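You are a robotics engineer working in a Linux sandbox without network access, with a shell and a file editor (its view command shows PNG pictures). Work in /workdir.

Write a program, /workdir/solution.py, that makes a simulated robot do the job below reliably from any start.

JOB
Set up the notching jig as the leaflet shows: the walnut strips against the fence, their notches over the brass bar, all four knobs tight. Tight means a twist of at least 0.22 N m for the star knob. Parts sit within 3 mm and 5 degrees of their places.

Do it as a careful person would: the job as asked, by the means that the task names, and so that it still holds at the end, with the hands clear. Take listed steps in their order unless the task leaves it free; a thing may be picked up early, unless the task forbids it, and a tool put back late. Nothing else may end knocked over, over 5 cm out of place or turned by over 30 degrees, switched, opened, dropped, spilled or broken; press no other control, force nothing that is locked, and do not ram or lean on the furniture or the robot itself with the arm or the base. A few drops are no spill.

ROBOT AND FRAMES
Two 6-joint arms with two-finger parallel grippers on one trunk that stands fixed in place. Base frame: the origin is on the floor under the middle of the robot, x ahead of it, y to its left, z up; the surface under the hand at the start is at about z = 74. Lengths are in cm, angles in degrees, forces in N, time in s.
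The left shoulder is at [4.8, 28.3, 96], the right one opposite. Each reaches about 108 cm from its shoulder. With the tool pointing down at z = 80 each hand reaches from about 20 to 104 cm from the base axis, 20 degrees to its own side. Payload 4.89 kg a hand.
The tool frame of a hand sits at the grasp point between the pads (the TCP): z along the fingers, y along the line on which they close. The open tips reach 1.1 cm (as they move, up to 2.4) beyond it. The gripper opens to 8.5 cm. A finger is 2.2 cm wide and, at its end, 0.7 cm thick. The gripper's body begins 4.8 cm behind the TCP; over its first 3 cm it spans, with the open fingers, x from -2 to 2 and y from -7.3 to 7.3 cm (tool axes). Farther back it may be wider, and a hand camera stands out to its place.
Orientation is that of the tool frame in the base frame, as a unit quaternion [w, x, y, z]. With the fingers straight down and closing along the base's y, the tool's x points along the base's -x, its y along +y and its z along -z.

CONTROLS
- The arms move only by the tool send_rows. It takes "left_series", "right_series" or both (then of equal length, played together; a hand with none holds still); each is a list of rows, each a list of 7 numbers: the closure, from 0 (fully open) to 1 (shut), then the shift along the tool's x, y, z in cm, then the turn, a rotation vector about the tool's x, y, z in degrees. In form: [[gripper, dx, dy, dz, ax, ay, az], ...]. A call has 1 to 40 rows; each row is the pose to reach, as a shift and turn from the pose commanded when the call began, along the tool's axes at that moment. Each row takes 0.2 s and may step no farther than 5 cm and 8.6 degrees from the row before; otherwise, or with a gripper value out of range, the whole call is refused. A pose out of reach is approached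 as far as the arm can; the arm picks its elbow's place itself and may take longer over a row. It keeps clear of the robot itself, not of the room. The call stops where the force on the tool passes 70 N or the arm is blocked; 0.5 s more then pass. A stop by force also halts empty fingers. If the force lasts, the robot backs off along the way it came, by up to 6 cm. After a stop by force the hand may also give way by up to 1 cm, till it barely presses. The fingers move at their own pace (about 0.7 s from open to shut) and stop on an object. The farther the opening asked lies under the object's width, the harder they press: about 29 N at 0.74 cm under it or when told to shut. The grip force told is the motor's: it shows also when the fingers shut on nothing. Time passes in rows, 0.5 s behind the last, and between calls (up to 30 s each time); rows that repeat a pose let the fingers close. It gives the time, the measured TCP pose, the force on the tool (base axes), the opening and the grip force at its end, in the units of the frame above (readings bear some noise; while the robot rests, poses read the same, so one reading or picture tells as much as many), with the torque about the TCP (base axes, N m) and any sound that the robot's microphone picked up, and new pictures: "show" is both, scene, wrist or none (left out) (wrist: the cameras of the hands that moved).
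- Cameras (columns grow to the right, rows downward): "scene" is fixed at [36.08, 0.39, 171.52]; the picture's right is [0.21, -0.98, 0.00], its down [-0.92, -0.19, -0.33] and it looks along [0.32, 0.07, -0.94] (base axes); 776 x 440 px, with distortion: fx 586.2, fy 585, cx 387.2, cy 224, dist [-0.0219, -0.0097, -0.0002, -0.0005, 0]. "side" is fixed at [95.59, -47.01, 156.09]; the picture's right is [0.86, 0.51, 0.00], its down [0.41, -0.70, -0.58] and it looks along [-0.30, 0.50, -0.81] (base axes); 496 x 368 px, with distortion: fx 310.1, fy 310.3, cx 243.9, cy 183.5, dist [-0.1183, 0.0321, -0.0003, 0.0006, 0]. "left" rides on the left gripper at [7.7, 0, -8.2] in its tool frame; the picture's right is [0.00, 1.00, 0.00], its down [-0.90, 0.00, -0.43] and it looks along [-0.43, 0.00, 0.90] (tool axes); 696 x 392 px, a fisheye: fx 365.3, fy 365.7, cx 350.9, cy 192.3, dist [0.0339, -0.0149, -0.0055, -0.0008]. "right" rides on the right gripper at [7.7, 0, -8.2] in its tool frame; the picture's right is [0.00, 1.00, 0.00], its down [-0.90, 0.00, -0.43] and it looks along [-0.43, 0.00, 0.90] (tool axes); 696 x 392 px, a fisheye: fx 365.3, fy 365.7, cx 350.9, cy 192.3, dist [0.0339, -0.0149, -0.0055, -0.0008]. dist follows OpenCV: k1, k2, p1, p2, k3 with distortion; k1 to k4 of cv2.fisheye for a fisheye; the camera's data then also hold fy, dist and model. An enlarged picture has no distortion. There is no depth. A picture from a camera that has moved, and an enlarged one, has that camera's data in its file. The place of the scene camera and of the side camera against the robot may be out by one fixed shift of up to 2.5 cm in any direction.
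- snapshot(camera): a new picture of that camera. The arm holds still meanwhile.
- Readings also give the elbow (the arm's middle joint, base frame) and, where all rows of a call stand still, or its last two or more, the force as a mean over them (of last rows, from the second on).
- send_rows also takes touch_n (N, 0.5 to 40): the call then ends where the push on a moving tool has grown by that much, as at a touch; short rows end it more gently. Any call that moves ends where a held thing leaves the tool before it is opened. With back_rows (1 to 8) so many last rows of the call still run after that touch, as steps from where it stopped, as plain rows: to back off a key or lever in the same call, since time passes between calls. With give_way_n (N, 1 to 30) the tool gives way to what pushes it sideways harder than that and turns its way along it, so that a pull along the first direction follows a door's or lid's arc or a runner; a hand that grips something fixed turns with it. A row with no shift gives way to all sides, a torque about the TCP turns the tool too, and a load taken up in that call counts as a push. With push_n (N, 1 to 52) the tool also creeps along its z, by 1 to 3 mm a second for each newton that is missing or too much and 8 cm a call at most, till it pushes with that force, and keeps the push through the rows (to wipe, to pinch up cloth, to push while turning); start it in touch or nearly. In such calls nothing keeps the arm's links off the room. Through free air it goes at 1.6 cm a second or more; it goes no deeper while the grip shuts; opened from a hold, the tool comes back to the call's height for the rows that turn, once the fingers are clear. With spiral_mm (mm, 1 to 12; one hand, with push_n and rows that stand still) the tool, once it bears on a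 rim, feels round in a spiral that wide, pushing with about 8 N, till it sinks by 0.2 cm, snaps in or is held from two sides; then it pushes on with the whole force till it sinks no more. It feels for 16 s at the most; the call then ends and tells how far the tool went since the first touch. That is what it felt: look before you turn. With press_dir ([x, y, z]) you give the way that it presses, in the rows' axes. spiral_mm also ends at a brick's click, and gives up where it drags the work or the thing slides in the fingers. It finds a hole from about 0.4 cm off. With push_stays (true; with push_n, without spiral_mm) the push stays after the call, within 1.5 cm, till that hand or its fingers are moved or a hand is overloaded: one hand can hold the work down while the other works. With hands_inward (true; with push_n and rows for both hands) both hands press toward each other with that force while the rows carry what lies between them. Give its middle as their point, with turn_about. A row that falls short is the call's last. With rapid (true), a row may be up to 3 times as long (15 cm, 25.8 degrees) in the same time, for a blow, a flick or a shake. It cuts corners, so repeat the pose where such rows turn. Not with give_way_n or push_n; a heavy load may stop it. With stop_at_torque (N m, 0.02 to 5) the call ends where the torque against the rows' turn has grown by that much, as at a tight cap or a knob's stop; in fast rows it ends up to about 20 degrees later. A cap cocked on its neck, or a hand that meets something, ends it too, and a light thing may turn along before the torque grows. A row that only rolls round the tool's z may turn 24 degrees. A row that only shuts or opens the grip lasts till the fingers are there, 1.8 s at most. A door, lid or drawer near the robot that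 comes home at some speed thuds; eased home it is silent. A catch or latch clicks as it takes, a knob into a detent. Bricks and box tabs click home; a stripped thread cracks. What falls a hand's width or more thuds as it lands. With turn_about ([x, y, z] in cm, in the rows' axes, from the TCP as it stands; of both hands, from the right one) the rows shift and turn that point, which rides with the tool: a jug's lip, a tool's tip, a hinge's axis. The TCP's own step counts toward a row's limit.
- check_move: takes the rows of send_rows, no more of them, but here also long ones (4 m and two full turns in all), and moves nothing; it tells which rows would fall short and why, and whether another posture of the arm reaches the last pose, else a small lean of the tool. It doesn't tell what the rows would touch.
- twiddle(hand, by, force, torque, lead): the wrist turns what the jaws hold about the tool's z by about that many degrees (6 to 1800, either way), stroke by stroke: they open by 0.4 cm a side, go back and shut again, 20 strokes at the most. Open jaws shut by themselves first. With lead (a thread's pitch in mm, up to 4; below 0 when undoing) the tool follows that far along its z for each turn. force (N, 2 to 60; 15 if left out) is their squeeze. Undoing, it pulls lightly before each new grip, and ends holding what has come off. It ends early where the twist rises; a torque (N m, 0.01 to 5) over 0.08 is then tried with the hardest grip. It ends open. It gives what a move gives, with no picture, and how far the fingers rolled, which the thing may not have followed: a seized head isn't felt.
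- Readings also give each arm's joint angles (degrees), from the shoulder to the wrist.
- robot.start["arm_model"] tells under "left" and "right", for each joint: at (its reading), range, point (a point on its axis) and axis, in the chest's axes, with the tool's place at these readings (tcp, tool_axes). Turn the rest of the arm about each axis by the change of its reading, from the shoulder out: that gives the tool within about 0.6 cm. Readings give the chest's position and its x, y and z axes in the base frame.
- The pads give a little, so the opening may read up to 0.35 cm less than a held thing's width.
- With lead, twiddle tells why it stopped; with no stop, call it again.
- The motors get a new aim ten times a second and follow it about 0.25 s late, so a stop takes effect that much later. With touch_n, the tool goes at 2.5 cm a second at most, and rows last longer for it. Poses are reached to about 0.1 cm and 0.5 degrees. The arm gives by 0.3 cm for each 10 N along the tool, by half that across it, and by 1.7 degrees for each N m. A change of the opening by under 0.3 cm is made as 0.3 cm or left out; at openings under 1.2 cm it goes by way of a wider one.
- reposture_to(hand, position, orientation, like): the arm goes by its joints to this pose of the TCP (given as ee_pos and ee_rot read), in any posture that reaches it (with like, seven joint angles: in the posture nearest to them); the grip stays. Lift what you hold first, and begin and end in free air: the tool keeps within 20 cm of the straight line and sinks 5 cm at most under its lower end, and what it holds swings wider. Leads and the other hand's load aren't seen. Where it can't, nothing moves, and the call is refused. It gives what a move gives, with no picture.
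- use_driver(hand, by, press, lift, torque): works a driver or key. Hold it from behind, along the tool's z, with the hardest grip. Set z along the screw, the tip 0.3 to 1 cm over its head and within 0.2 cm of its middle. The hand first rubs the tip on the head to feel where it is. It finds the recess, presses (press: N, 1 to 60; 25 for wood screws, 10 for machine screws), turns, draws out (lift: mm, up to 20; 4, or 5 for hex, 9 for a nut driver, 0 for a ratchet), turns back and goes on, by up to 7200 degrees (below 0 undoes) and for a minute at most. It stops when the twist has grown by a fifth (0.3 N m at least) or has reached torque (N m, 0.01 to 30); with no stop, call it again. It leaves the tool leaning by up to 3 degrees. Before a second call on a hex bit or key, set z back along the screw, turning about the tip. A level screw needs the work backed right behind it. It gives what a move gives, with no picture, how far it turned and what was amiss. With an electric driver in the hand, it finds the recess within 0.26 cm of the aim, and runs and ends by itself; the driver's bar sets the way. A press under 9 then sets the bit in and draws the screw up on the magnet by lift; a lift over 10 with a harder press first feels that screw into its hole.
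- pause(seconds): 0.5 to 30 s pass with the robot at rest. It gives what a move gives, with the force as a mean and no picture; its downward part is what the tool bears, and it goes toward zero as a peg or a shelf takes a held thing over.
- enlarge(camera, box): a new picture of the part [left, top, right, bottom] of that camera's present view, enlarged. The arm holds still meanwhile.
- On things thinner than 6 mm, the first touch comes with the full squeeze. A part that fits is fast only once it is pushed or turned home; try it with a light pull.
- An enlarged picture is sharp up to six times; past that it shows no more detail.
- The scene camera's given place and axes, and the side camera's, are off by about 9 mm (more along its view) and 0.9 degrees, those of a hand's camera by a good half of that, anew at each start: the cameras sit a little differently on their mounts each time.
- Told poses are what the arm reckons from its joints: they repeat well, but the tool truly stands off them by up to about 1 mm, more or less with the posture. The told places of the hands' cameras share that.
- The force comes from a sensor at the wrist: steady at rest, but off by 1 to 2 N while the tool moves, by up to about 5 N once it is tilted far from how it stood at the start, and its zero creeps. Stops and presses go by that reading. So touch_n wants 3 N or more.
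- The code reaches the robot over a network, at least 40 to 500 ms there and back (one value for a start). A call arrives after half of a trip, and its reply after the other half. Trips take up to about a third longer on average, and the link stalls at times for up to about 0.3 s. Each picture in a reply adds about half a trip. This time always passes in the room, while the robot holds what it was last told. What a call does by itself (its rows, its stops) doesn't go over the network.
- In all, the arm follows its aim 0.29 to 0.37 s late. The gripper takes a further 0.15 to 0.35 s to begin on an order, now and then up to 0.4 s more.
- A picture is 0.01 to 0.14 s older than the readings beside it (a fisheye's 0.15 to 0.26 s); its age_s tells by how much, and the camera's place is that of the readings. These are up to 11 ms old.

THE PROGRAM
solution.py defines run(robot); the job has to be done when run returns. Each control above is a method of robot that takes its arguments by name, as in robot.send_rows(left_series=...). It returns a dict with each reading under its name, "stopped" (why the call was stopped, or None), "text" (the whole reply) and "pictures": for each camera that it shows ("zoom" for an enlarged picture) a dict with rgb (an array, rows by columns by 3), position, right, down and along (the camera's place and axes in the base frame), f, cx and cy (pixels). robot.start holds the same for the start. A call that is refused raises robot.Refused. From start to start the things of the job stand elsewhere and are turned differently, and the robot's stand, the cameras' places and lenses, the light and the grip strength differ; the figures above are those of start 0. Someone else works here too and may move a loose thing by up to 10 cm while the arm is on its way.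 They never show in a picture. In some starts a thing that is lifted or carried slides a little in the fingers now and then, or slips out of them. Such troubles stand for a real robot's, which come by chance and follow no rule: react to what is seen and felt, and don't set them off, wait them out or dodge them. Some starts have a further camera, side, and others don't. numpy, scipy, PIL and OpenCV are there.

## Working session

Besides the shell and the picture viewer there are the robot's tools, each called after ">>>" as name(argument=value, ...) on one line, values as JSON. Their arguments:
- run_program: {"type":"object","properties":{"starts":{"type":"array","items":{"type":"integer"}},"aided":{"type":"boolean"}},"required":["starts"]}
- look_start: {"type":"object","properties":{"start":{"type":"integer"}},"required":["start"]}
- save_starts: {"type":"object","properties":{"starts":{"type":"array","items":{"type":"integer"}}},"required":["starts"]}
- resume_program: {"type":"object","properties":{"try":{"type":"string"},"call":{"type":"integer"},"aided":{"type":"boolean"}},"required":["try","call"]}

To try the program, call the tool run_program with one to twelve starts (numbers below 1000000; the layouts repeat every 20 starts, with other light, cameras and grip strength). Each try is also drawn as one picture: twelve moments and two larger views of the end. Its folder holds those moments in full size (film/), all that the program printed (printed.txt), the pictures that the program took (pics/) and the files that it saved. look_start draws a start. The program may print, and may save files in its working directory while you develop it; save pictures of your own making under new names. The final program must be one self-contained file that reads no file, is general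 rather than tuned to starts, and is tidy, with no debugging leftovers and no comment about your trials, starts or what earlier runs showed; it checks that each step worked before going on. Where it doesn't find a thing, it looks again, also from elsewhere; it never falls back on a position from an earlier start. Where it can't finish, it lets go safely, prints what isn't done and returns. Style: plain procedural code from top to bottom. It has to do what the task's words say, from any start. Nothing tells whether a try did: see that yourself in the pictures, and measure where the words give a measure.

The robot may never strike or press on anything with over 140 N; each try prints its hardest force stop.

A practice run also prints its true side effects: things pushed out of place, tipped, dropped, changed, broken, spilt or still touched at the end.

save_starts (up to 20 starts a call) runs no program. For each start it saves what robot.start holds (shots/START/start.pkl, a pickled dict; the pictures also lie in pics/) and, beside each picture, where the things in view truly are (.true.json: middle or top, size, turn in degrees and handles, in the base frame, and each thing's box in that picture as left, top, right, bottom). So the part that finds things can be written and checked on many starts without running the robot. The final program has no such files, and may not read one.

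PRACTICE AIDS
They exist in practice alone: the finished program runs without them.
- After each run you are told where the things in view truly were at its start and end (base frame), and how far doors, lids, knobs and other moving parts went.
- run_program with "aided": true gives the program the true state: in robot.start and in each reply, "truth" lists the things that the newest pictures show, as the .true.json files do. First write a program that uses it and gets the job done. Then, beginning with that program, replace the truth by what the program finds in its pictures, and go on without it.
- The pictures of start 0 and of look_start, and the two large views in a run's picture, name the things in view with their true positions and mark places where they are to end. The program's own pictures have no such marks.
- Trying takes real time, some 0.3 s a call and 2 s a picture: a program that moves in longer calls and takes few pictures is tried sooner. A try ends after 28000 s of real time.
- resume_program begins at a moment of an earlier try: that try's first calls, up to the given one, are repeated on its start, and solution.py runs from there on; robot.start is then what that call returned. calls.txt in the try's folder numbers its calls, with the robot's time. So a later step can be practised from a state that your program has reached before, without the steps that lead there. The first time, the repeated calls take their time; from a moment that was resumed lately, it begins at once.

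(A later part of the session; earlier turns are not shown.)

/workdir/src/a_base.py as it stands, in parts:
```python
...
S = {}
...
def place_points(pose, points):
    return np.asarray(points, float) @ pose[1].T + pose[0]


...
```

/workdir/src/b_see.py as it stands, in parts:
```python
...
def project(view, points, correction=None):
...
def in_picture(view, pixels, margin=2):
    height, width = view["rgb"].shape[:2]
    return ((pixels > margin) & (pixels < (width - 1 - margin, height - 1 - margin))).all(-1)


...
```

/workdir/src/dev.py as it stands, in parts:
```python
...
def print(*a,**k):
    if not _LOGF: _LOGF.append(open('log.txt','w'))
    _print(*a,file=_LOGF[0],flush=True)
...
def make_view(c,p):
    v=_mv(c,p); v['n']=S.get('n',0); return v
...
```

```bash
cd /workdir; grep -v '^  #' runs/021_start4/log.txt | grep -E '^(look|still|check|tight|STEP|held)' | cut -c1-170
```

```text
STEP 0 the fence after call 45 clock 85.7
look #51 fence [49.13  1.13 77.21] y95.99 t[-0.24  0.07] q=0.91  [ 1.   -0.24] ERR[ 0.03 -0.07  0.01] -0
still #53 fence [49.13  1.13 77.21] y95.99 t[-0.24  0.07] q=1.00   ERR[ 0.03 -0.07  0.01] -0
held #63 fence [71.22 -2.32 84.33] y89.74 t[0.33 0.45] q=0.99 d=[-0.   -0.03 -0.05] y0.07 t[0.49 0.45]  ERR[ 0.12 -0.12  0.03] -0
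check #71 fence [71.11 -2.31 79.2 ] y89.76 t[-0.03 -0.  ] q=0.96 d=[ 0.   -0.   -0.01] y-0.17 t[-0.03 -0.  ] 1.0 ERR[ 0.01 -0.11  0.  ] -0
STEP 1 a knob on the fence after call 71 clock 147.7
look #77 knob [ 64.74 -28.56  76.43] y14.78 t[0.39 0.2 ] q=0.89  [1.   0.39] ERR[ 0.04 -0.06  0.03] -0
still #79 knob [ 64.74 -28.56  76.43] y14.78 t[0.39 0.2 ] q=0.90   ERR[ 0.04 -0.06  0.03] -0
held #86 knob [71.23  8.98 84.14] y29.37 t[-0.    0.25] q=0.93 d=[ 0.1  -0.02 -0.07] y-0.06 t[0.06 0.47]  ERR[ 0.13 -0.02 -0.06] 0
tight #112 knob [71.11  8.89 81.55] y21.84 t[-0.04  0.01] q=0.93 d=[ 0.01  0.01 -0.06] y0.05 t[-0.04  0.01]  ERR[ 0.11 -0.01 -0.05] -0
check #117 knob [71.06  8.9  81.61] y22.54 t[-0.    0.01] q=0.86 d=[ 0.02  0.01 -0.  ] y0.57 t[-0.    0.01] 0.8 ERR[ 0.06 -0.    0.01] 1
STEP 2 a knob on the fence after call 117 clock 280.9
look #123 knob [ 75.85 -26.27  76.46] y17.03 t[-0.04  0.38] q=0.92  [ 1.   -0.04] ERR[ 0.05 -0.07  0.06] 0
still #125 knob [ 75.85 -26.27  76.46] y17.03 t[-0.04  0.38] q=0.83   ERR[ 0.05 -0.07  0.06] 0
held #132 knob [ 71.24 -13.47  84.11] y12.29 t[-0.06 -0.36] q=0.95 d=[ 0.13 -0.01 -0.14] y0.12 t[-0.04 -0.13]  ERR[ 0.04 -0.07 -0.09] 0
tight #158 knob [ 71.08 -13.57  81.53] y3.21 t[ 0.04 -0.  ] q=0.93 d=[ 0.07 -0.04 -0.08] y-0.34 t[ 0.04 -0.  ]  ERR[ 0.08 -0.07 -0.07] -1
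check #163 knob [ 70.99 -13.59  81.61] y3.96 t[0.01 0.01] q=0.86 d=[-0.    0.01 -0.  ] y0.93 t[0.01 0.01] 0.77 ERR[-0.01 -0.09  0.01] -0
STEP 3 the brass bar after call 163 clock 417.5
look #170 bar [41.79 26.97 75.51] y24.73 t[-0.04 -0.12] q=0.74  [ 0.98 -0.04] ERR[ 0.09 -0.03 -0.14] -0
still #172 bar [41.79 26.97 75.51] y24.73 t[-0.04 -0.12] q=0.97   ERR[ 0.09 -0.03 -0.14] -0
held #179 bar [65.75 -2.47 81.  ] y-0.17 t[0.01 0.4 ] q=1.00 d=[0.1  0.02 0.04] y0.29 t[0.01 0.06]  ERR[ 0.15 -0.07 -0.15] -0
check #187 bar [65.82 -2.43 76.81] y-0.25 t[0.01 0.  ] q=0.86 d=[-0.02 -0.05 -0.  ] y-0.14 t[0. 0.] 1.0 ERR[ 0.02 -0.13 -0.04] -0
STEP 4 strip 1 after call 187 clock 469.6
look #193 strip [64.54 25.55 76.69] y0.06 t[-0.46  0.14] q=0.90  [ 0.95 -0.46] ERR[ 0.04 -0.05 -0.01] 0
still #195 strip [64.54 25.55 76.69] y0.06 t[-0.46  0.14] q=0.94   ERR[ 0.04 -0.05 -0.01] 0
held #202 strip [65.07 -2.4  80.08] y-89.78 t[-0.22  0.64] q=0.98 d=[-0.04 -0.   -0.09] y0.22 t[-0.05  0.48]  ERR[-0.03 -0.1  -0.12] 0
check #213 strip [68.59 -2.42 78.01] y89.78 t[-0.04 -0.  ] q=0.95 d=[-0.01 -0.02 -0.01] y-0.13 t[-0.04  0.  ] 1.0 ERR[-0.01 -0.12  0.01] -0
STEP 5 strip 2 after call 213 clock 527.1
look #219 strip [64.53 21.97 76.73] y-179.96 t[-0.2  -0.17] q=0.92  [ 0.93 -0.2 ] ERR[ 0.03 -0.03  0.03] 0
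still #221 strip [64.53 21.97 76.73] y-179.96 t[-0.2  -0.17] q=0.96   ERR[ 0.03 -0.03  0.03] 0
held #228 strip [65.1  -2.42 80.31] y-89.83 t[-0.45 -0.12] q=1.00 d=[-0.02  0.   -0.05] y0.17 t[-0.29  0.21]  ERR[-0.   -0.12  0.01] 0
check #239 strip [67.92 -2.39 78.01] y89.82 t[-0.02 -0.  ] q=0.92 d=[-0.01 -0.03 -0.01] y-0.09 t[-0.02  0.  ] 1.0 ERR[ 0.02 -0.09  0.01] -0
STEP 6 strip 3 after call 239 clock 583.5
look #245 strip [64.53 18.34 76.7 ] y0.05 t[-0.17  0.08] q=0.91  [ 0.93 -0.17] ERR[ 0.03 -0.06  0.  ] 0
still #247 strip [64.53 18.34 76.7 ] y0.05 t[-0.17  0.08] q=0.97   ERR[ 0.03 -0.06  0.  ] 0
held #254 strip [64.98 -2.43 80.25] y-90.05 t[-0.28  0.44] q=0.91 d=[ 0.04  0.   -0.06] y0.11 t[-0.28  0.28]  ERR[-0.02 -0.13 -0.05] -0
check #265 strip [67.23 -2.34 78.01] y89.73 t[-0.01 -0.01] q=0.99 d=[ 0.05 -0.04 -0.01] y-0.17 t[-0.01  0.  ] 1.0 ERR[ 0.03 -0.04  0.01] -0
STEP 7 strip 4 after call 265 clock 640.4
look #271 strip [64.53 29.18 76.66] y-179.94 t[-0.24 -0.06] q=0.83  [ 0.98 -0.24] ERR[ 0.03 -0.02 -0.04] 0
still #273 strip [64.53 29.18 76.66] y-179.94 t[-0.24 -0.06] q=0.87   ERR[ 0.03 -0.02 -0.04] 0
held #280 strip [65.1  -2.4  80.04] y-89.82 t[-0.17  1.04] q=0.98 d=[-0.02 -0.   -0.04] y0.18 t[-0.17  0.71]  ERR[-0.   -0.1  -0.06] 0
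check #291 strip [66.51 -2.34 78.  ] y89.65 t[-0.02 -0.02] q=0.90 d=[ 0.06 -0.03 -0.01] y-0.24 t[-0.02 -0.  ] 1.0 ERR[ 0.01 -0.04  0.  ] -0
STEP 8 a hold-down arm after call 291 clock 696.1
look #298 arm [ 50.59 -20.46  76.46] y162.06 t[-0.04 14.55] q=0.93  [ 1.   -0.05] ERR[-0.   -0.03 -0.01] 0
still #300 arm [ 50.59 -20.46  76.46] y162.06 t[-0.04 14.55] q=1.00   ERR[-0.   -0.03 -0.01] 0
held #307 arm [63.57  4.81 82.14] y-0.36 t[-0.13  0.01] q=0.99 d=[ 0.03 -0.02 -0.06] y-0.13 t[-0.13 -0.1 ]  ERR[ 0.04  0.01 -0.07] -0
check #315 arm [63.42  4.81 79.21] y0.20 t[0.02 0.  ] q=0.85 d=[-0.04 -0.02 -0.01] y0.37 t[0. 0.] 1.0 ERR[ 0.02 -0.09  0.01] 0
STEP 9 a hold-down arm after call 315 clock 751.0
look #321 arm [ 47.39 -30.73  76.51] y127.74 t[-0.31 14.92] q=0.90  [ 1.   -0.32] ERR[ 0.03 -0.05  0.04] -0
still #323 arm [ 47.39 -30.73  76.51] y127.74 t[-0.31 14.92] q=1.00   ERR[ 0.03 -0.05  0.04] -0
held #330 arm [63.38 -9.52 82.09] y-0.08 t[-0.02 -0.75] q=1.00 d=[ 0.07 -0.04 -0.12] y0.04 t[ 0.1  -0.63]  ERR[ 0.05 -0.02 -0.02] -0
check #337 arm [63.38 -9.62 79.2 ] y-0.02 t[0.01 0.  ] q=0.87 d=[-0.04 -0.04 -0.01] y0.17 t[-0.  0.] 1.0 ERR[ 0.08 -0.02  0.  ] -0
STEP 10 a knob on a hold-down arm after call 337 clock 798.4
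look #343 knob [ 88.75 -31.3   76.47] y63.63 t[0.   0.48] q=0.90  [0.99 0.  ] ERR[ 0.05 -0.    0.07] 1
still #345 knob [ 88.75 -31.3   76.47] y63.63 t[0.   0.48] q=0.86   ERR[ 0.05 -0.    0.07] 1
held #352 knob [63.39  4.79 84.13] y29.52 t[ 0.04 -0.08] q=0.94 d=[ 0.07 -0.02 -0.1 ] y0.09 t[-0.07 -0.05]  ERR[ 0.09 -0.01 -0.07] 1
tight #378 knob [63.46  4.83 81.53] y10.89 t[0.04 0.02] q=0.93 d=[ 0.03  0.04 -0.09] y-0.24 t[0.04 0.02]  ERR[ 0.06 -0.07 -0.07] -0
check #383 knob [63.37  4.8  81.61] y11.12 t[ 0.02 -0.01] q=0.87 d=[ 0.    0.02 -0.  ] y0.06 t[ 0. -0.] 0.9 ERR[-0.03 -0.1   0.01] 0
STEP 11 a knob on a hold-down arm after call 383 clock 941.2
look #389 knob [ 71.24 -35.66  76.47] y3.10 t[-0.05  0.79] q=0.92  [ 1.   -0.05] ERR[ 0.04 -0.06  0.07] 0
still #391 knob [ 71.24 -35.66  76.47] y3.10 t[-0.05  0.79] q=0.91   ERR[ 0.04 -0.06  0.07] 0
held #398 knob [63.44 -9.56 84.1 ] y18.07 t[ 0.15 -0.78] q=0.94 d=[ 0.08 -0.   -0.19] y0.24 t[-0.31 -0.71]  ERR[ 0.14 -0.06 -0.1 ] 0
tight #424 knob [63.37 -9.62 81.53] y-3.28 t[-0.01  0.04] q=0.94 d=[ 0.    0.02 -0.08] y0.05 t[-0.01  0.04]  ERR[ 0.07 -0.02 -0.07] -0
check #429 knob [63.3  -9.64 81.61] y-1.96 t[0.02 0.  ] q=0.93 d=[ 0.    0.01 -0.  ] y1.55 t[-0.  0.] 0.94 ERR[ 0.   -0.04  0.01] 1
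```

```bash
cd /workdir; ls runs/021_start40/pics | head -50; ls runs/021_start40 | grep -E 'd3(1|2)'; cat tools/mont.py
```

```text
000_left.json
000_left.png
000_right.json
000_right.png
000_scene.json
000_scene.png
000_side.json
000_side.png
004_zoom.json
004_zoom.png
006_zoom.json
006_zoom.png
008_zoom.json
008_zoom.png
011_zoom.json
011_zoom.png
014_zoom.json
014_zoom.png
016_zoom.json
016_zoom.png
019_zoom.json
019_zoom.png
021_zoom.json
021_zoom.png
025_zoom.json
025_zoom.png
028_zoom.json
028_zoom.png
030_zoom.json
030_zoom.png
033_zoom.json
033_zoom.png
035_zoom.json
035_zoom.png
038_zoom.json
038_zoom.png
040_zoom.json
040_zoom.png
043_zoom.json
043_zoom.png
045_left.json
045_left.png
048_left.json
048_left.png
052_right.json
052_right.png
054_right.json
054_right.png
057_right.json
057_right.png
d317_look_bar.jpg
d325_board_board.jpg
d329_look_bar.jpg
import sys
from PIL import Image, ImageDraw
out=sys.argv[1]; cols=int(sys.argv[2]); scale=float(sys.argv[3]); fs=sys.argv[4:]
ims=[Image.open(f).convert('RGB') for f in fs]
ims=[i.resize((int(i.width*scale),int(i.height*scale)),Image.LANCZOS) for i in ims]
w=max(i.width for i in ims); h=max(i.height for i in ims)
rows=(len(ims)+cols-1)//cols
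M=Image.new('RGB',(w*cols,h*rows))
for k,i in enumerate(ims):
    M.paste(i,((k%cols)*w,(k//cols)*h))
    ImageDraw.Draw(M).text(((k%cols)*w+3,(k//cols)*h+3),'/'.join(fs[k].split('/')[-3:]),fill=(255,255,0))
M.save(out)
```

```bash
cd /workdir; R=runs/021_start40; python3 tools/mont.py /tmp/m.png 3 0.75 $R/pics/025_zoom.png $R/pics/045_left.png $R/pics/048_left.png $R/pics/052_right.png $R/d317_look_bar.jpg $R/pics/000_scene.png
```

```text
(no output)
```

View /tmp/m.png

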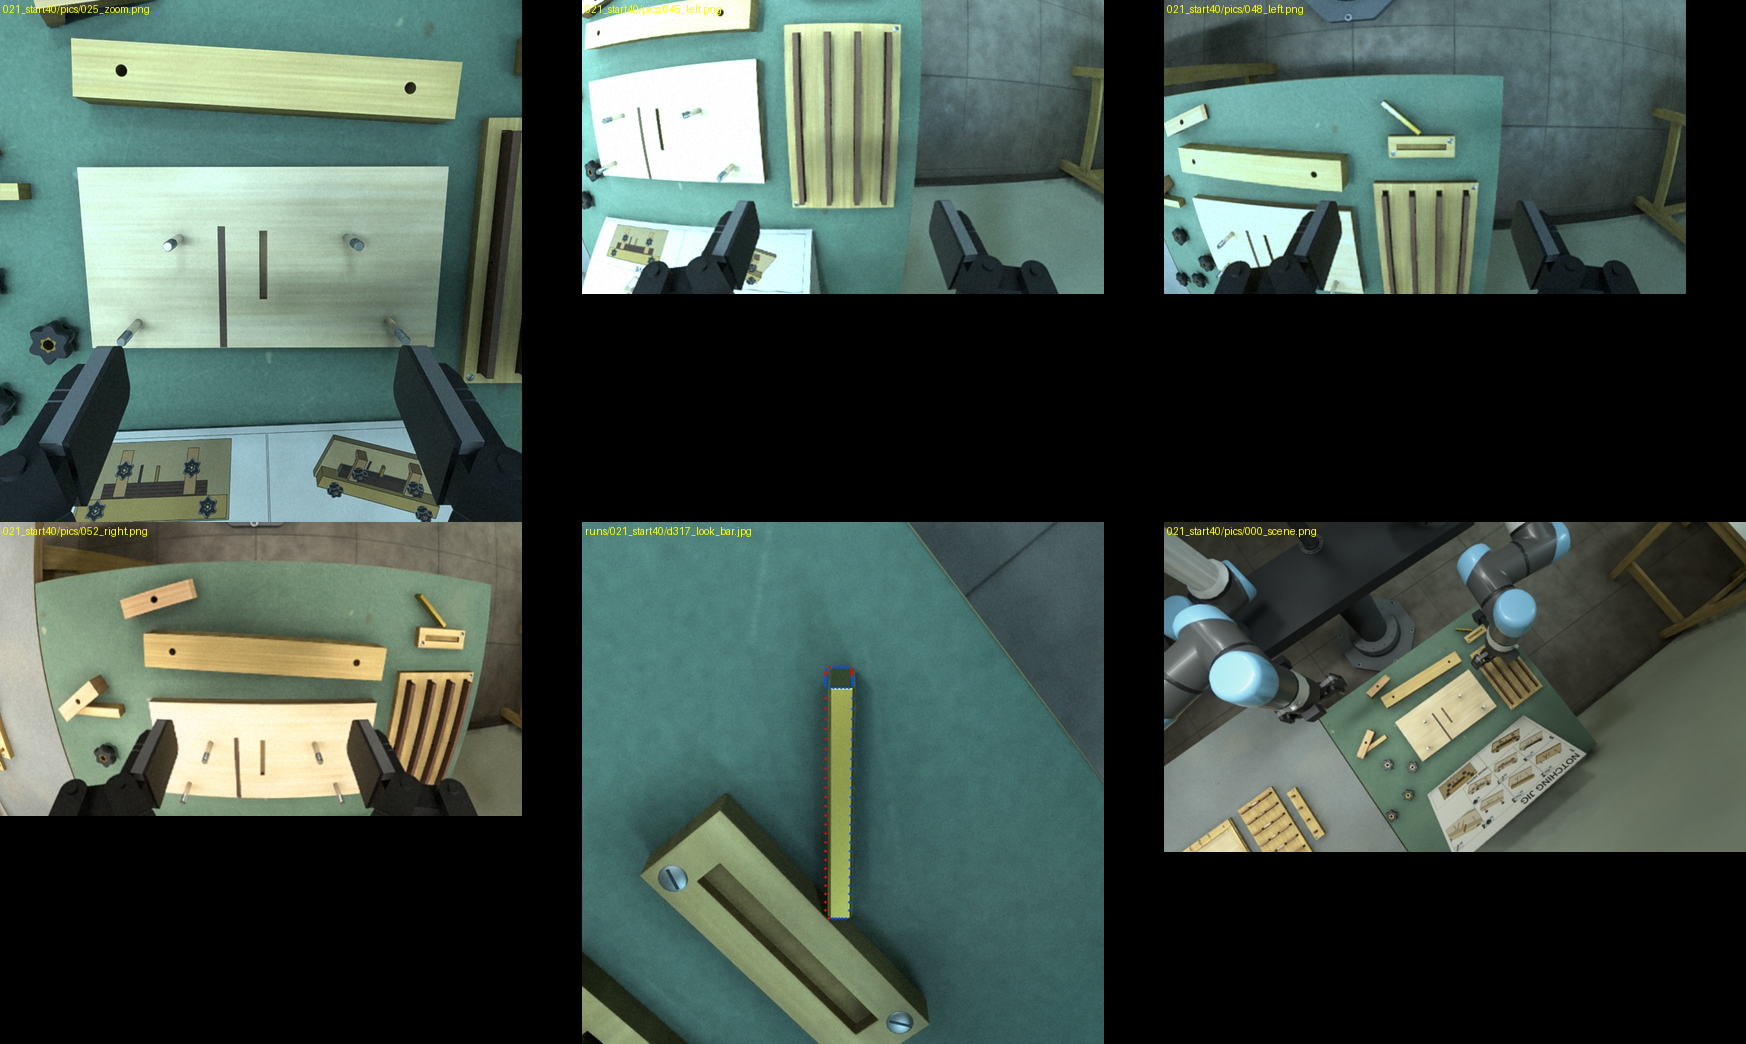

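```bash
cd /workdir; cat tools/off.py; cat runs/021_start40/pics/025_zoom.json; cat /tmp/r8.sh; cat /tmp/t6.py; ls /tmp/*.py
```

```text
import sys,pickle,json,glob,time,types
src=''.join(open(f).read() for f in sorted(glob.glob('/workdir/src/[a-z]_*.py')))+open('/workdir/src/dev.py').read()
exec(compile(src,'all','exec'),globals()); print=_print
def load_shot(s):
    st=pickle.load(open(f'/workdir/shots/{s}/start.pkl','rb'))
    seen={}
    for f in glob.glob(f'/workdir/shots/{s}/pics/*.true.json'):
        for t in json.load(open(f))['things']: seen[(t['name'],tuple(t['centre']))]=t
    start_up(types.SimpleNamespace(start=st))
    return st,[true_pose(t) for t in seen.values()]
def load_survey(s):
    st,tr=load_shot(s)
    S.clear(); S.update(pickle.load(open(f'/workdir/runs/012_start{s}/survey.pkl','rb')))
    for _,a,b in S['views']:
        for v in (a,b): v['smooth']=cv2.GaussianBlur(v['rgb'].astype(np.float32),(0,0),0.8)
    return [t for t in tr if t[0]]
def load_cases(s,run='019'):
    st,tr=load_shot(s%10 if s%20<10 else 0)
    S.clear(); S.update(pickle.load(open(f'/workdir/runs/{run}_start{s}/cases.pkl','rb')))
    for c in S['cases']:
        for v in c[4]: v['smooth']=cv2.GaussianBlur(v['rgb'].astype(np.float32),(0,0),0.8)
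    return S['cases']
{"position": [63.41, 2.84, 109.44], "right": [0.0009, 1.0, -0.0003], "down": [0.9827, -0.0008, 0.1852], "along": [0.1852, -0.0004, -0.9827], "f": 536.6, "cx": 349.9, "cy": 344.2, "age_s": 0.241}cd /workdir; printf "21\n24\n26\n27\n29\n" | OMP_NUM_THREADS=1 xargs -P2 -I{} sh -c "python3 /tmp/t8.py {} $1 > /tmp/o{}.txt 2>&1"
python3 - <<'F'
import glob,re,collections
L=[l.strip() for f in sorted(glob.glob('/tmp/o2?.txt')) for l in open(f)]
D=collections.defaultdict(list)
for l in L:
    m=re.search(r' (\w+) tilt .* sc([\d.]+) .* q([\d.]+) e([\d.]+)',l)
    if m and 'BAD' not in l: D[m.group(1)].append((float(m.group(2)),float(m.group(3)),float(m.group(4))))
    if not m or 'BAD' in l or float(m.group(3))<0.65: print(l)
for k,v in D.items(): print(k,len(v),'sc',sorted(a[0] for a in v)[:4],'q',sorted(a[1] for a in v)[:5],'e',sorted(a[2] for a in v)[-3:])
F
exec(open('/workdir/tools/off.py').read())
LEAST_SCORE.update({k:0.15 for k in LEAST_SCORE})
kind=sys.argv[1]; rests=STANDING[kind] if len(sys.argv)<3 else FALLEN[kind]
res=[]
for s in range(10):
    tr=[p for k,p in load_survey(s) if k==kind]
    T={};F=[]
    for p,*vs in S['views']:
        for sc,c in candidates(kind,vs[0],p+(3,0,0),19,rests):
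            d=[np.linalg.norm((c[0]-q[0])[:2]) for q in tr]; j=int(np.argmin(d))
            if d[j]<(1.5 if len(sys.argv)<3 else 3): T[j]=max(T.get(j,0),sc)
            else: F.append(sc)
    res.append(f"{s}:T{sorted(int(100*t) for t in T.values())} f{[int(100*f) for f in sorted(F)[::-1][:2]]}")
print(kind,' '.join(res).replace(', ',','))
/tmp/b1.py
/tmp/c1.py
/tmp/c2.py
/tmp/exp_full.py
/tmp/l.py
/tmp/t1.py
/tmp/t10.py
/tmp/t2.py
/tmp/t3.py
/tmp/t4.py
/tmp/t5.py
/tmp/t6.py
/tmp/t7.py
/tmp/t8.py
/tmp/t9.py
/tmp/v10.py
/tmp/v8.py
/tmp/v9.py
```

```bash
cd /workdir; cat /tmp/t8.py; cat > /tmp/wb.py <<'F'
exec(open('/workdir/tools/off.py').read())
from PIL import Image
import os
for d in sorted(glob.glob('runs/01[7]_*')+glob.glob('runs/02[01]_*')+glob.glob('runs/019_*')):
    f=d+'/state0.pkl' if os.path.exists(d+'/state0.pkl') else d+'/cases.pkl'
    if not os.path.exists(f): continue
    S.clear(); S.update(pickle.load(open(f,'rb')))
    zs=sorted(glob.glob(d+'/pics/*_zoom.png'))[:16]
    out=''
    for hand,files in (('right',zs[:8]),('left',zs[8:])):
        v=[]
        for z in files:
            pic=json.load(open(z[:-3]+'json')); pic['rgb']=np.array(Image.open(z).convert('RGB'))
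            S['now']=S['now']; view=make_view(hand,pic); view['blocks']=[]
            pts=place_points(S['board'],[(x,y,0) for x in np.linspace(-7,0,15) for y in np.linspace(-14,14,41)])
            px=project(view,pts); c,r=np.round(px[in_picture(view,px)]).astype(int).T
            col=view['smooth'][r,c]; ok=(col.max(1)<245)&(col.min(1)>60)
            sh=np.log(col[ok]+15)
            v.append([*np.median(sh[:,[0,1]]-sh[:,[1,2]],0),np.median(col[:,1]),ok.mean()])
        v=np.array(v)
        out+=f"  {hand[0]} rg {np.nanmedian(v[:,0]):.3f}±{np.nanstd(v[:,0]):.3f} gb {np.nanmedian(v[:,1]):.3f}±{np.nanstd(v[:,1]):.3f} G {np.median(v[:,2]):.0f} ok {v[:,3].min():.2f}"
    print(d[5:],out)
F
python3 /tmp/wb.py 2>&1 | grep -v Warn
```

```text
exec(open('/workdir/tools/off.py').read())
s=int(sys.argv[1]); kinds=sys.argv[2].split(',')
for n,(kind,hand,near,t,views) in enumerate(load_cases(s)):
    if kind not in kinds: continue
    t0=time.time(); c=np.array(t['centre'])
    opts=candidates(kind,views[0],np.array(near),13,STANDING[kind]+FALLEN[kind])
    close=[o for o in opts if np.linalg.norm((middle_of(kind,o[1])-c)[:2])<2.0]
    if not close: print(s,n,kind,'NOT FOUND tilt',t['tilt'],'z',c[2],'off',np.linalg.norm((c-near)[:2]).round(1),[round(o[0],2) for o in opts[:3]]); continue
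    t1=time.time()
    g=[p for _,o in close[:5] for p in resting_poses(kind,o,views[0])]
    pose,q=best_rest(kind,g,views)
    pts=SHAPES[kind][:,0]; ctr=place_points(pose,(pts.min(0)+pts.max(0))/2)
    tilt=np.degrees(np.arccos(pose[1][2,2])); e=np.linalg.norm(ctr-c)
    dt=abs(tilt-t['tilt']); 
    if kind in('bar','fence'): dt=min(dt,abs(180-tilt-t['tilt']))
    print(s,n,kind,f"tilt {t['tilt']:.0f}/{tilt:.0f} z{c[2]} sc{close[0][0]:.2f} rank{[id(o) for o in opts].index(id(close[0]))} q{q:.2f} e{e:.2f} L{looks_like(kind,views,pose):.2f} t{t1-t0:.0f}+{time.time()-t1:.0f}", 'BAD' if e>0.3 or dt>8 else '')
    pickle.dump(pose,open(f'/tmp/pose_{s}_{n}.pkl','wb'))
017_start0   r rg 0.148±0.001 gb 0.292±0.005 G 151 ok 0.94  l rg 0.165±0.001 gb 0.297±0.007 G 168 ok 0.66
017_start1   r rg 0.130±0.001 gb 0.262±0.007 G 148 ok 0.93  l rg 0.097±0.001 gb 0.218±0.008 G 154 ok 0.93
017_start2   r rg 0.100±0.002 gb 0.278±0.004 G 131 ok 0.82  l rg 0.135±0.001 gb 0.290±0.008 G 147 ok 0.93
017_start3   r rg 0.115±0.002 gb 0.273±0.006 G 133 ok 0.92  l rg 0.090±0.002 gb 0.255±0.010 G 158 ok 0.89
017_start5   r rg 0.122±0.001 gb 0.278±0.005 G 146 ok 0.93  l rg 0.147±0.001 gb 0.273±0.009 G 155 ok 0.92
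017_start8   r rg 0.043±0.000 gb 0.212±0.007 G 114 ok 0.90  l rg 0.122±0.001 gb 0.229±0.009 G 168 ok 0.90
019_start21   r rg 0.093±0.001 gb 0.242±0.008 G 164 ok 0.93  l rg 0.136±0.001 gb 0.278±0.009 G 181 ok 0.71
019_start24   r rg 0.119±0.002 gb 0.287±0.006 G 138 ok 0.94  l rg 0.122±0.001 gb 0.267±0.009 G 179 ok 0.89
019_start26   r rg 0.164±0.001 gb 0.319±0.005 G 157 ok 0.83  l rg 0.159±0.001 gb 0.315±0.004 G 218 ok 0.18
019_start27   r rg 0.130±0.001 gb 0.264±0.007 G 157 ok 0.93  l rg 0.147±0.001 gb 0.256±0.008 G 151 ok 0.90
019_start29   r rg 0.095±0.002 gb 0.269±0.004 G 149 ok 0.92  l rg 0.109±0.001 gb 0.253±0.007 G 163 ok 0.94
020_start4   r rg 0.166±0.001 gb 0.290±0.006 G 197 ok 0.29  l rg 0.155±0.007 gb 0.278±0.010 G 181 ok 0.61
020_start40   r rg 0.117±0.002 gb 0.260±0.011 G 141 ok 0.91  l rg -0.123±0.002 gb 0.105±0.007 G 177 ok 0.93
020_start41   r rg 0.135±0.003 gb 0.311±0.004 G 129 ok 0.93  l rg 0.129±0.001 gb 0.289±0.005 G 174 ok 0.92
020_start42   r rg 0.105±0.001 gb 0.257±0.008 G 150 ok 0.92  l rg 0.103±0.001 gb 0.248±0.007 G 218 ok 0.39
020_start43   r rg 0.128±0.001 gb 0.263±0.005 G 143 ok 0.91  l rg 0.066±0.001 gb 0.232±0.009 G 159 ok 0.93
020_start45   r rg 0.159±0.001 gb 0.299±0.005 G 159 ok 0.90  l rg 0.120±0.001 gb 0.243±0.009 G 158 ok 0.92
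020_start48   r rg 0.082±0.001 gb 0.251±0.005 G 148 ok 0.92  l rg 0.097±0.001 gb 0.259±0.009 G 172 ok 0.92
020_start6   r rg 0.113±0.002 gb 0.252±0.004 G 157 ok 0.81  l rg 0.138±0.002 gb 0.266±0.007 G 153 ok 0.91
020_start64   r rg 0.115±0.001 gb 0.245±0.007 G 150 ok 0.94  l rg 0.105±0.005 gb 0.238±0.007 G 191 ok 0.73
020_start66   r rg 0.111±0.002 gb 0.236±0.004 G 134 ok 0.92  l rg 0.101±0.001 gb 0.242±0.010 G 162 ok 0.93
020_start7   r rg 0.073±0.001 gb 0.228±0.008 G 137 ok 0.92  l rg 0.110±0.002 gb 0.244±0.010 G 174 ok 0.78
020_start9   r rg 0.066±0.002 gb 0.259±0.007 G 146 ok 0.93  l rg 0.121±0.001 gb 0.299±0.010 G 160 ok 0.92
021_start4   r rg 0.166±0.001 gb 0.289±0.006 G 197 ok 0.27  l rg 0.155±0.006 gb 0.279±0.010 G 180 ok 0.61
021_start40   r rg 0.112±0.002 gb 0.254±0.007 G 148 ok 0.91  l rg -0.126±0.002 gb 0.102±0.009 G 197 ok 0.74
```

>>> save_starts(starts=[80,81,82,83,84,85,86,87,88,89,100,101,102,103,104,105,106,107,108,109])

```text
shots/80: start.pkl, pics/000_scene.true.json, pics/000_right.true.json, pics/000_left.true.json, pics/000_side.true.json
shots/81: start.pkl, pics/000_scene.true.json, pics/000_right.true.json, pics/000_left.true.json, pics/000_side.true.json
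shots/82: start.pkl, pics/000_scene.true.json, pics/000_right.true.json, pics/000_left.true.json, pics/000_side.true.json
shots/83: start.pkl, pics/000_scene.true.json, pics/000_right.true.json, pics/000_left.true.json, pics/000_side.true.json
shots/84: start.pkl, pics/000_scene.true.json, pics/000_right.true.json, pics/000_left.true.json, pics/000_side.true.json
shots/85: start.pkl, pics/000_scene.true.json, pics/000_right.true.json, pics/000_left.true.json, pics/000_side.true.json
shots/86: start.pkl, pics/000_scene.true.json, pics/000_right.true.json, pics/000_left.true.json, pics/000_side.true.json
shots/87: start.pkl, pics/000_scene.true.json, pics/000_right.true.json, pics/000_left.true.json, pics/000_side.true.json
shots/88: start.pkl, pics/000_scene.true.json, pics/000_right.true.json, pics/000_left.true.json, pics/000_side.true.json
shots/89: start.pkl, pics/000_scene.true.json, pics/000_right.true.json, pics/000_left.true.json, pics/000_side.true.json
shots/100: start.pkl, pics/000_scene.true.json, pics/000_right.true.json, pics/000_left.true.json, pics/000_side.true.json
shots/101: start.pkl, pics/000_scene.true.json, pics/000_right.true.json, pics/000_left.true.json, pics/000_side.true.json
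shots/102: start.pkl, pics/000_scene.true.json, pics/000_right.true.json, pics/000_left.true.json, pics/000_side.true.json
shots/103: start.pkl, pics/000_scene.true.json, pics/000_right.true.json, pics/000_left.true.json, pics/000_side.true.json
shots/104: start.pkl, pics/000_scene.true.json, pics/000_right.true.json, pics/000_left.true.json, pics/000_side.true.json
shots/105: start.pkl, pics/000_scene.true.json, pics/000_right.true.json, pics/000_left.true.json, pics/000_side.true.json
shots/106: start.pkl, pics/000_scene.true.json, pics/000_right.true.json, pics/000_left.true.json, pics/000_side.true.json
shots/107: start.pkl, pics/000_scene.true.json, pics/000_right.true.json, pics/000_left.true.json, pics/000_side.true.json
shots/108: start.pkl, pics/000_scene.true.json, pics/000_right.true.json, pics/000_left.true.json, pics/000_side.true.json
shots/109: start.pkl, pics/000_scene.true.json, pics/000_right.true.json, pics/000_left.true.json, pics/000_side.true.json
```

>>> save_starts(starts=[120,121,122,123,124,125,126,127,128,129,140,141,142,143,144,145,146,147,148,149])

```text
shots/120: start.pkl, pics/000_scene.true.json, pics/000_right.true.json, pics/000_left.true.json, pics/000_side.true.json
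shots/121: start.pkl, pics/000_scene.true.json, pics/000_right.true.json, pics/000_left.true.json, pics/000_side.true.json
shots/122: start.pkl, pics/000_scene.true.json, pics/000_right.true.json, pics/000_left.true.json, pics/000_side.true.json
shots/123: start.pkl, pics/000_scene.true.json, pics/000_right.true.json, pics/000_left.true.json, pics/000_side.true.json
shots/124: start.pkl, pics/000_scene.true.json, pics/000_right.true.json, pics/000_left.true.json, pics/000_side.true.json
shots/125: start.pkl, pics/000_scene.true.json, pics/000_right.true.json, pics/000_left.true.json, pics/000_side.true.json
shots/126: start.pkl, pics/000_scene.true.json, pics/000_right.true.json, pics/000_left.true.json, pics/000_side.true.json
shots/127: start.pkl, pics/000_scene.true.json, pics/000_right.true.json, pics/000_left.true.json, pics/000_side.true.json
shots/128: start.pkl, pics/000_scene.true.json, pics/000_right.true.json, pics/000_left.true.json, pics/000_side.true.json
shots/129: start.pkl, pics/000_scene.true.json, pics/000_right.true.json, pics/000_left.true.json, pics/000_side.true.json
shots/140: start.pkl, pics/000_scene.true.json, pics/000_right.true.json, pics/000_left.true.json, pics/000_side.true.json
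shots/141: start.pkl, pics/000_scene.true.json, pics/000_right.true.json, pics/000_left.true.json, pics/000_side.true.json
shots/142: start.pkl, pics/000_scene.true.json, pics/000_right.true.json, pics/000_left.true.json, pics/000_side.true.json
shots/143: start.pkl, pics/000_scene.true.json, pics/000_right.true.json, pics/000_left.true.json, pics/000_side.true.json
shots/144: start.pkl, pics/000_scene.true.json, pics/000_right.true.json, pics/000_left.true.json, pics/000_side.true.json
shots/145: start.pkl, pics/000_scene.true.json, pics/000_right.true.json, pics/000_left.true.json, pics/000_side.true.json
shots/146: start.pkl, pics/000_scene.true.json, pics/000_right.true.json, pics/000_left.true.json, pics/000_side.true.json
shots/147: start.pkl, pics/000_scene.true.json, pics/000_right.true.json, pics/000_left.true.json, pics/000_side.true.json
shots/148: start.pkl, pics/000_scene.true.json, pics/000_right.true.json, pics/000_left.true.json, pics/000_side.true.json
shots/149: start.pkl, pics/000_scene.true.json, pics/000_right.true.json, pics/000_left.true.json, pics/000_side.true.json
```

```bash
cd /workdir; fs=""; for s in $(seq 80 89) $(seq 100 109) $(seq 120 129) $(seq 140 149); do fs="$fs shots/$s/pics/000_left.png shots/$s/pics/000_right.png"; done; python3 tools/mont.py /tmp/m.png 8 0.33 $fs
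```

```text
(no output)
```

View /tmp/m.png

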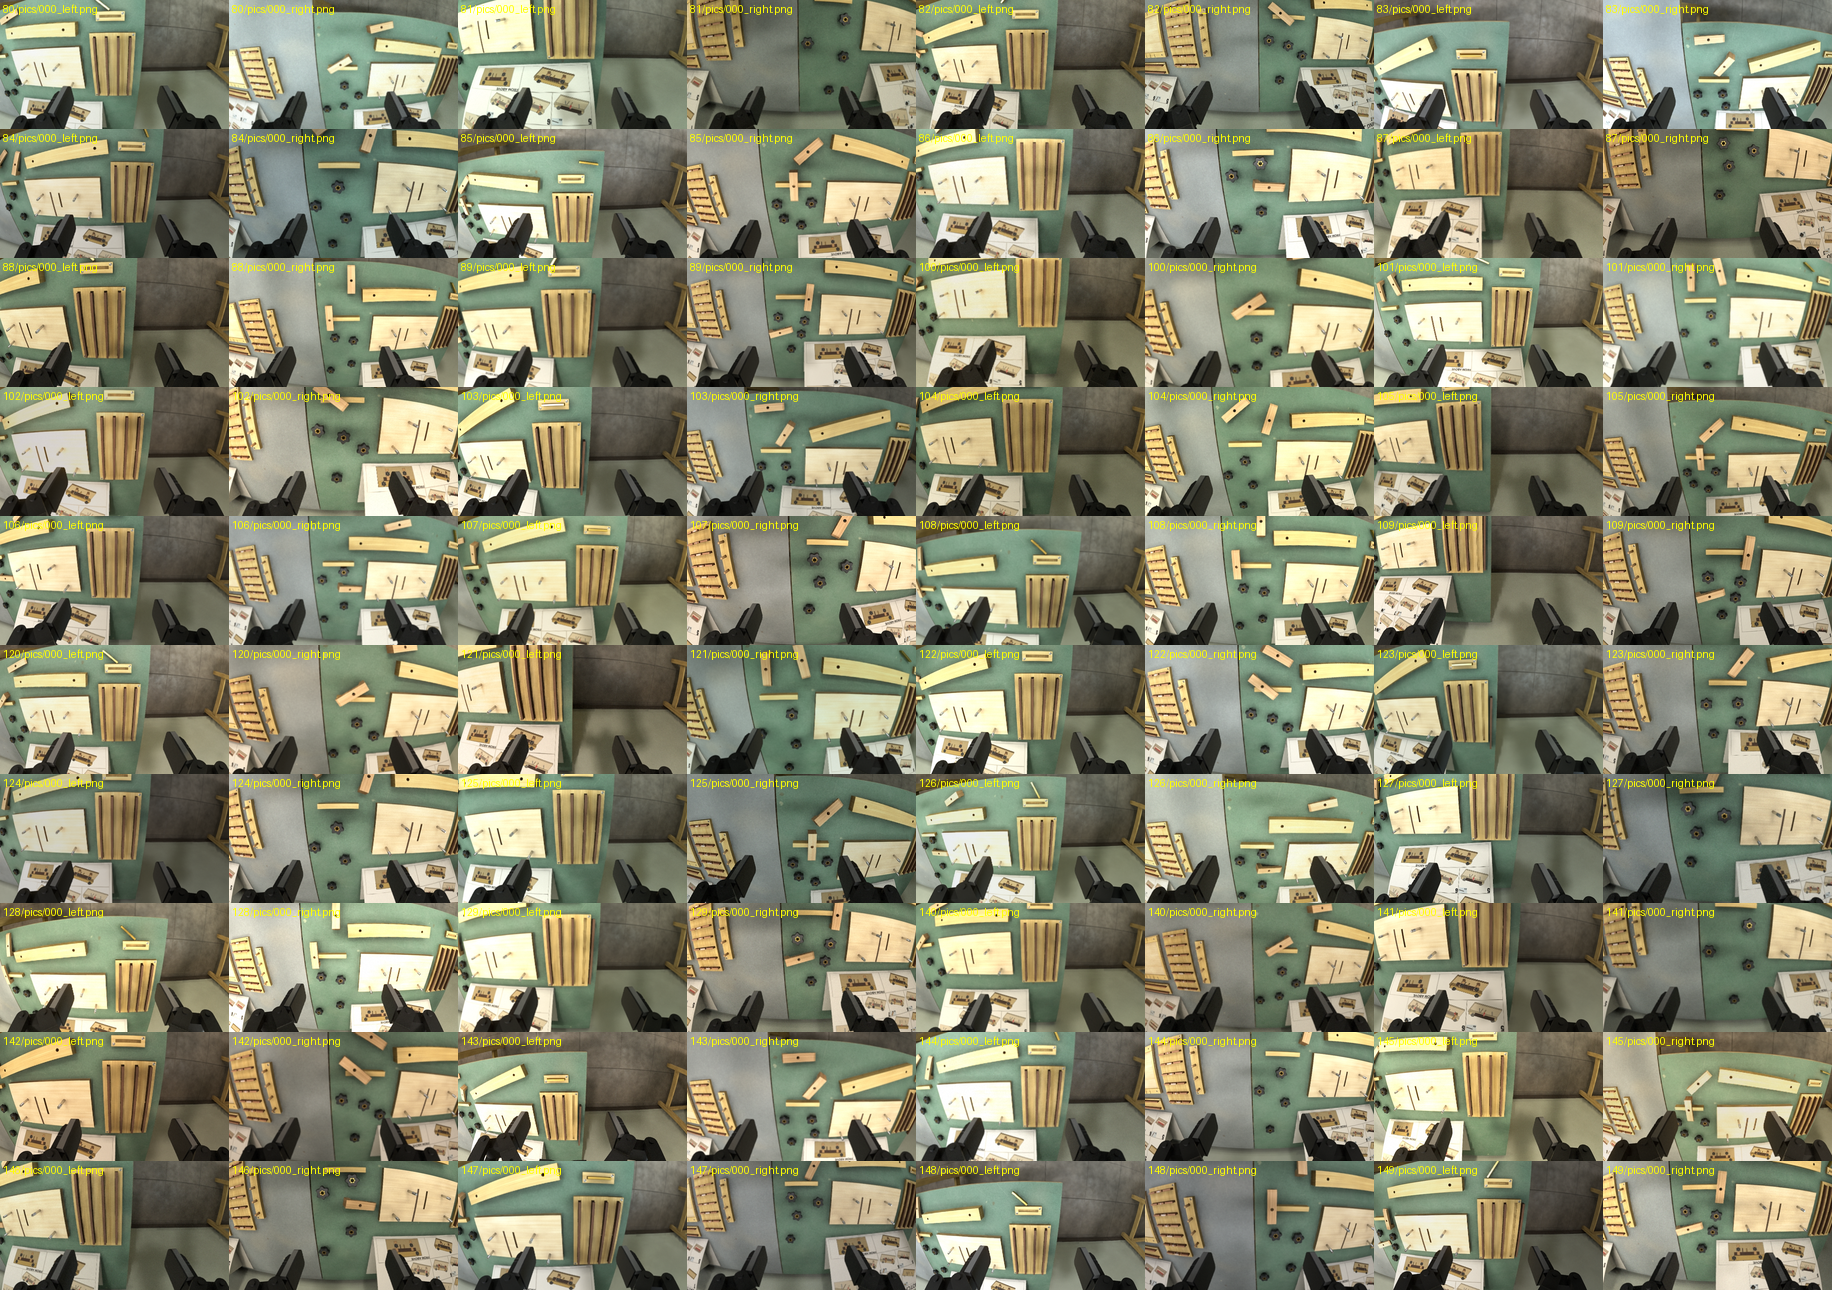

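```bash
cd /workdir; python3 tools/mont.py /tmp/m.png 3 0.9 shots/102/pics/000_left.png shots/124/pics/000_left.png shots/126/pics/000_left.png shots/145/pics/000_right.png shots/128/pics/000_right.png shots/40/pics/000_left.png 2>/dev/null || python3 tools/mont.py /tmp/m.png 3 0.9 shots/102/pics/000_left.png shots/124/pics/000_left.png shots/126/pics/000_left.png shots/145/pics/000_right.png shots/128/pics/000_right.png runs/021_start40/pics/000_left.png
python3 - <<'F'
import numpy as np,glob
from PIL import Image
for f in sorted(glob.glob('/workdir/shots/*/pics/000_[lr]*t.png')):
    a=np.array(Image.open(f).convert('RGB')).reshape(-1,3)
    m=np.percentile(a,99.8,axis=0); lo=np.percentile(a,0.2,axis=0)
    if m.max()<235 or lo.max()>35: print(f[15:],m,lo)
F
```

```text
102/pics/000_left.png [223. 217. 210.] [11.  9.  5.]
121/pics/000_right.png [221. 229. 215.] [7. 7. 5.]
124/pics/000_left.png [211. 209. 202.] [7. 6. 4.]
125/pics/000_right.png [206. 203. 181.] [3. 3. 1.]
148/pics/000_right.png [227. 209. 180.] [9. 9. 7.]
3/pics/000_right.png [225. 213. 184.] [6. 5. 3.]
8/pics/000_right.png [173. 179. 166.] [3. 3. 2.]
81/pics/000_right.png [222. 204. 177.] [6. 6. 3.]
84/pics/000_right.png [231. 227. 213.] [5. 6. 4.]
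```

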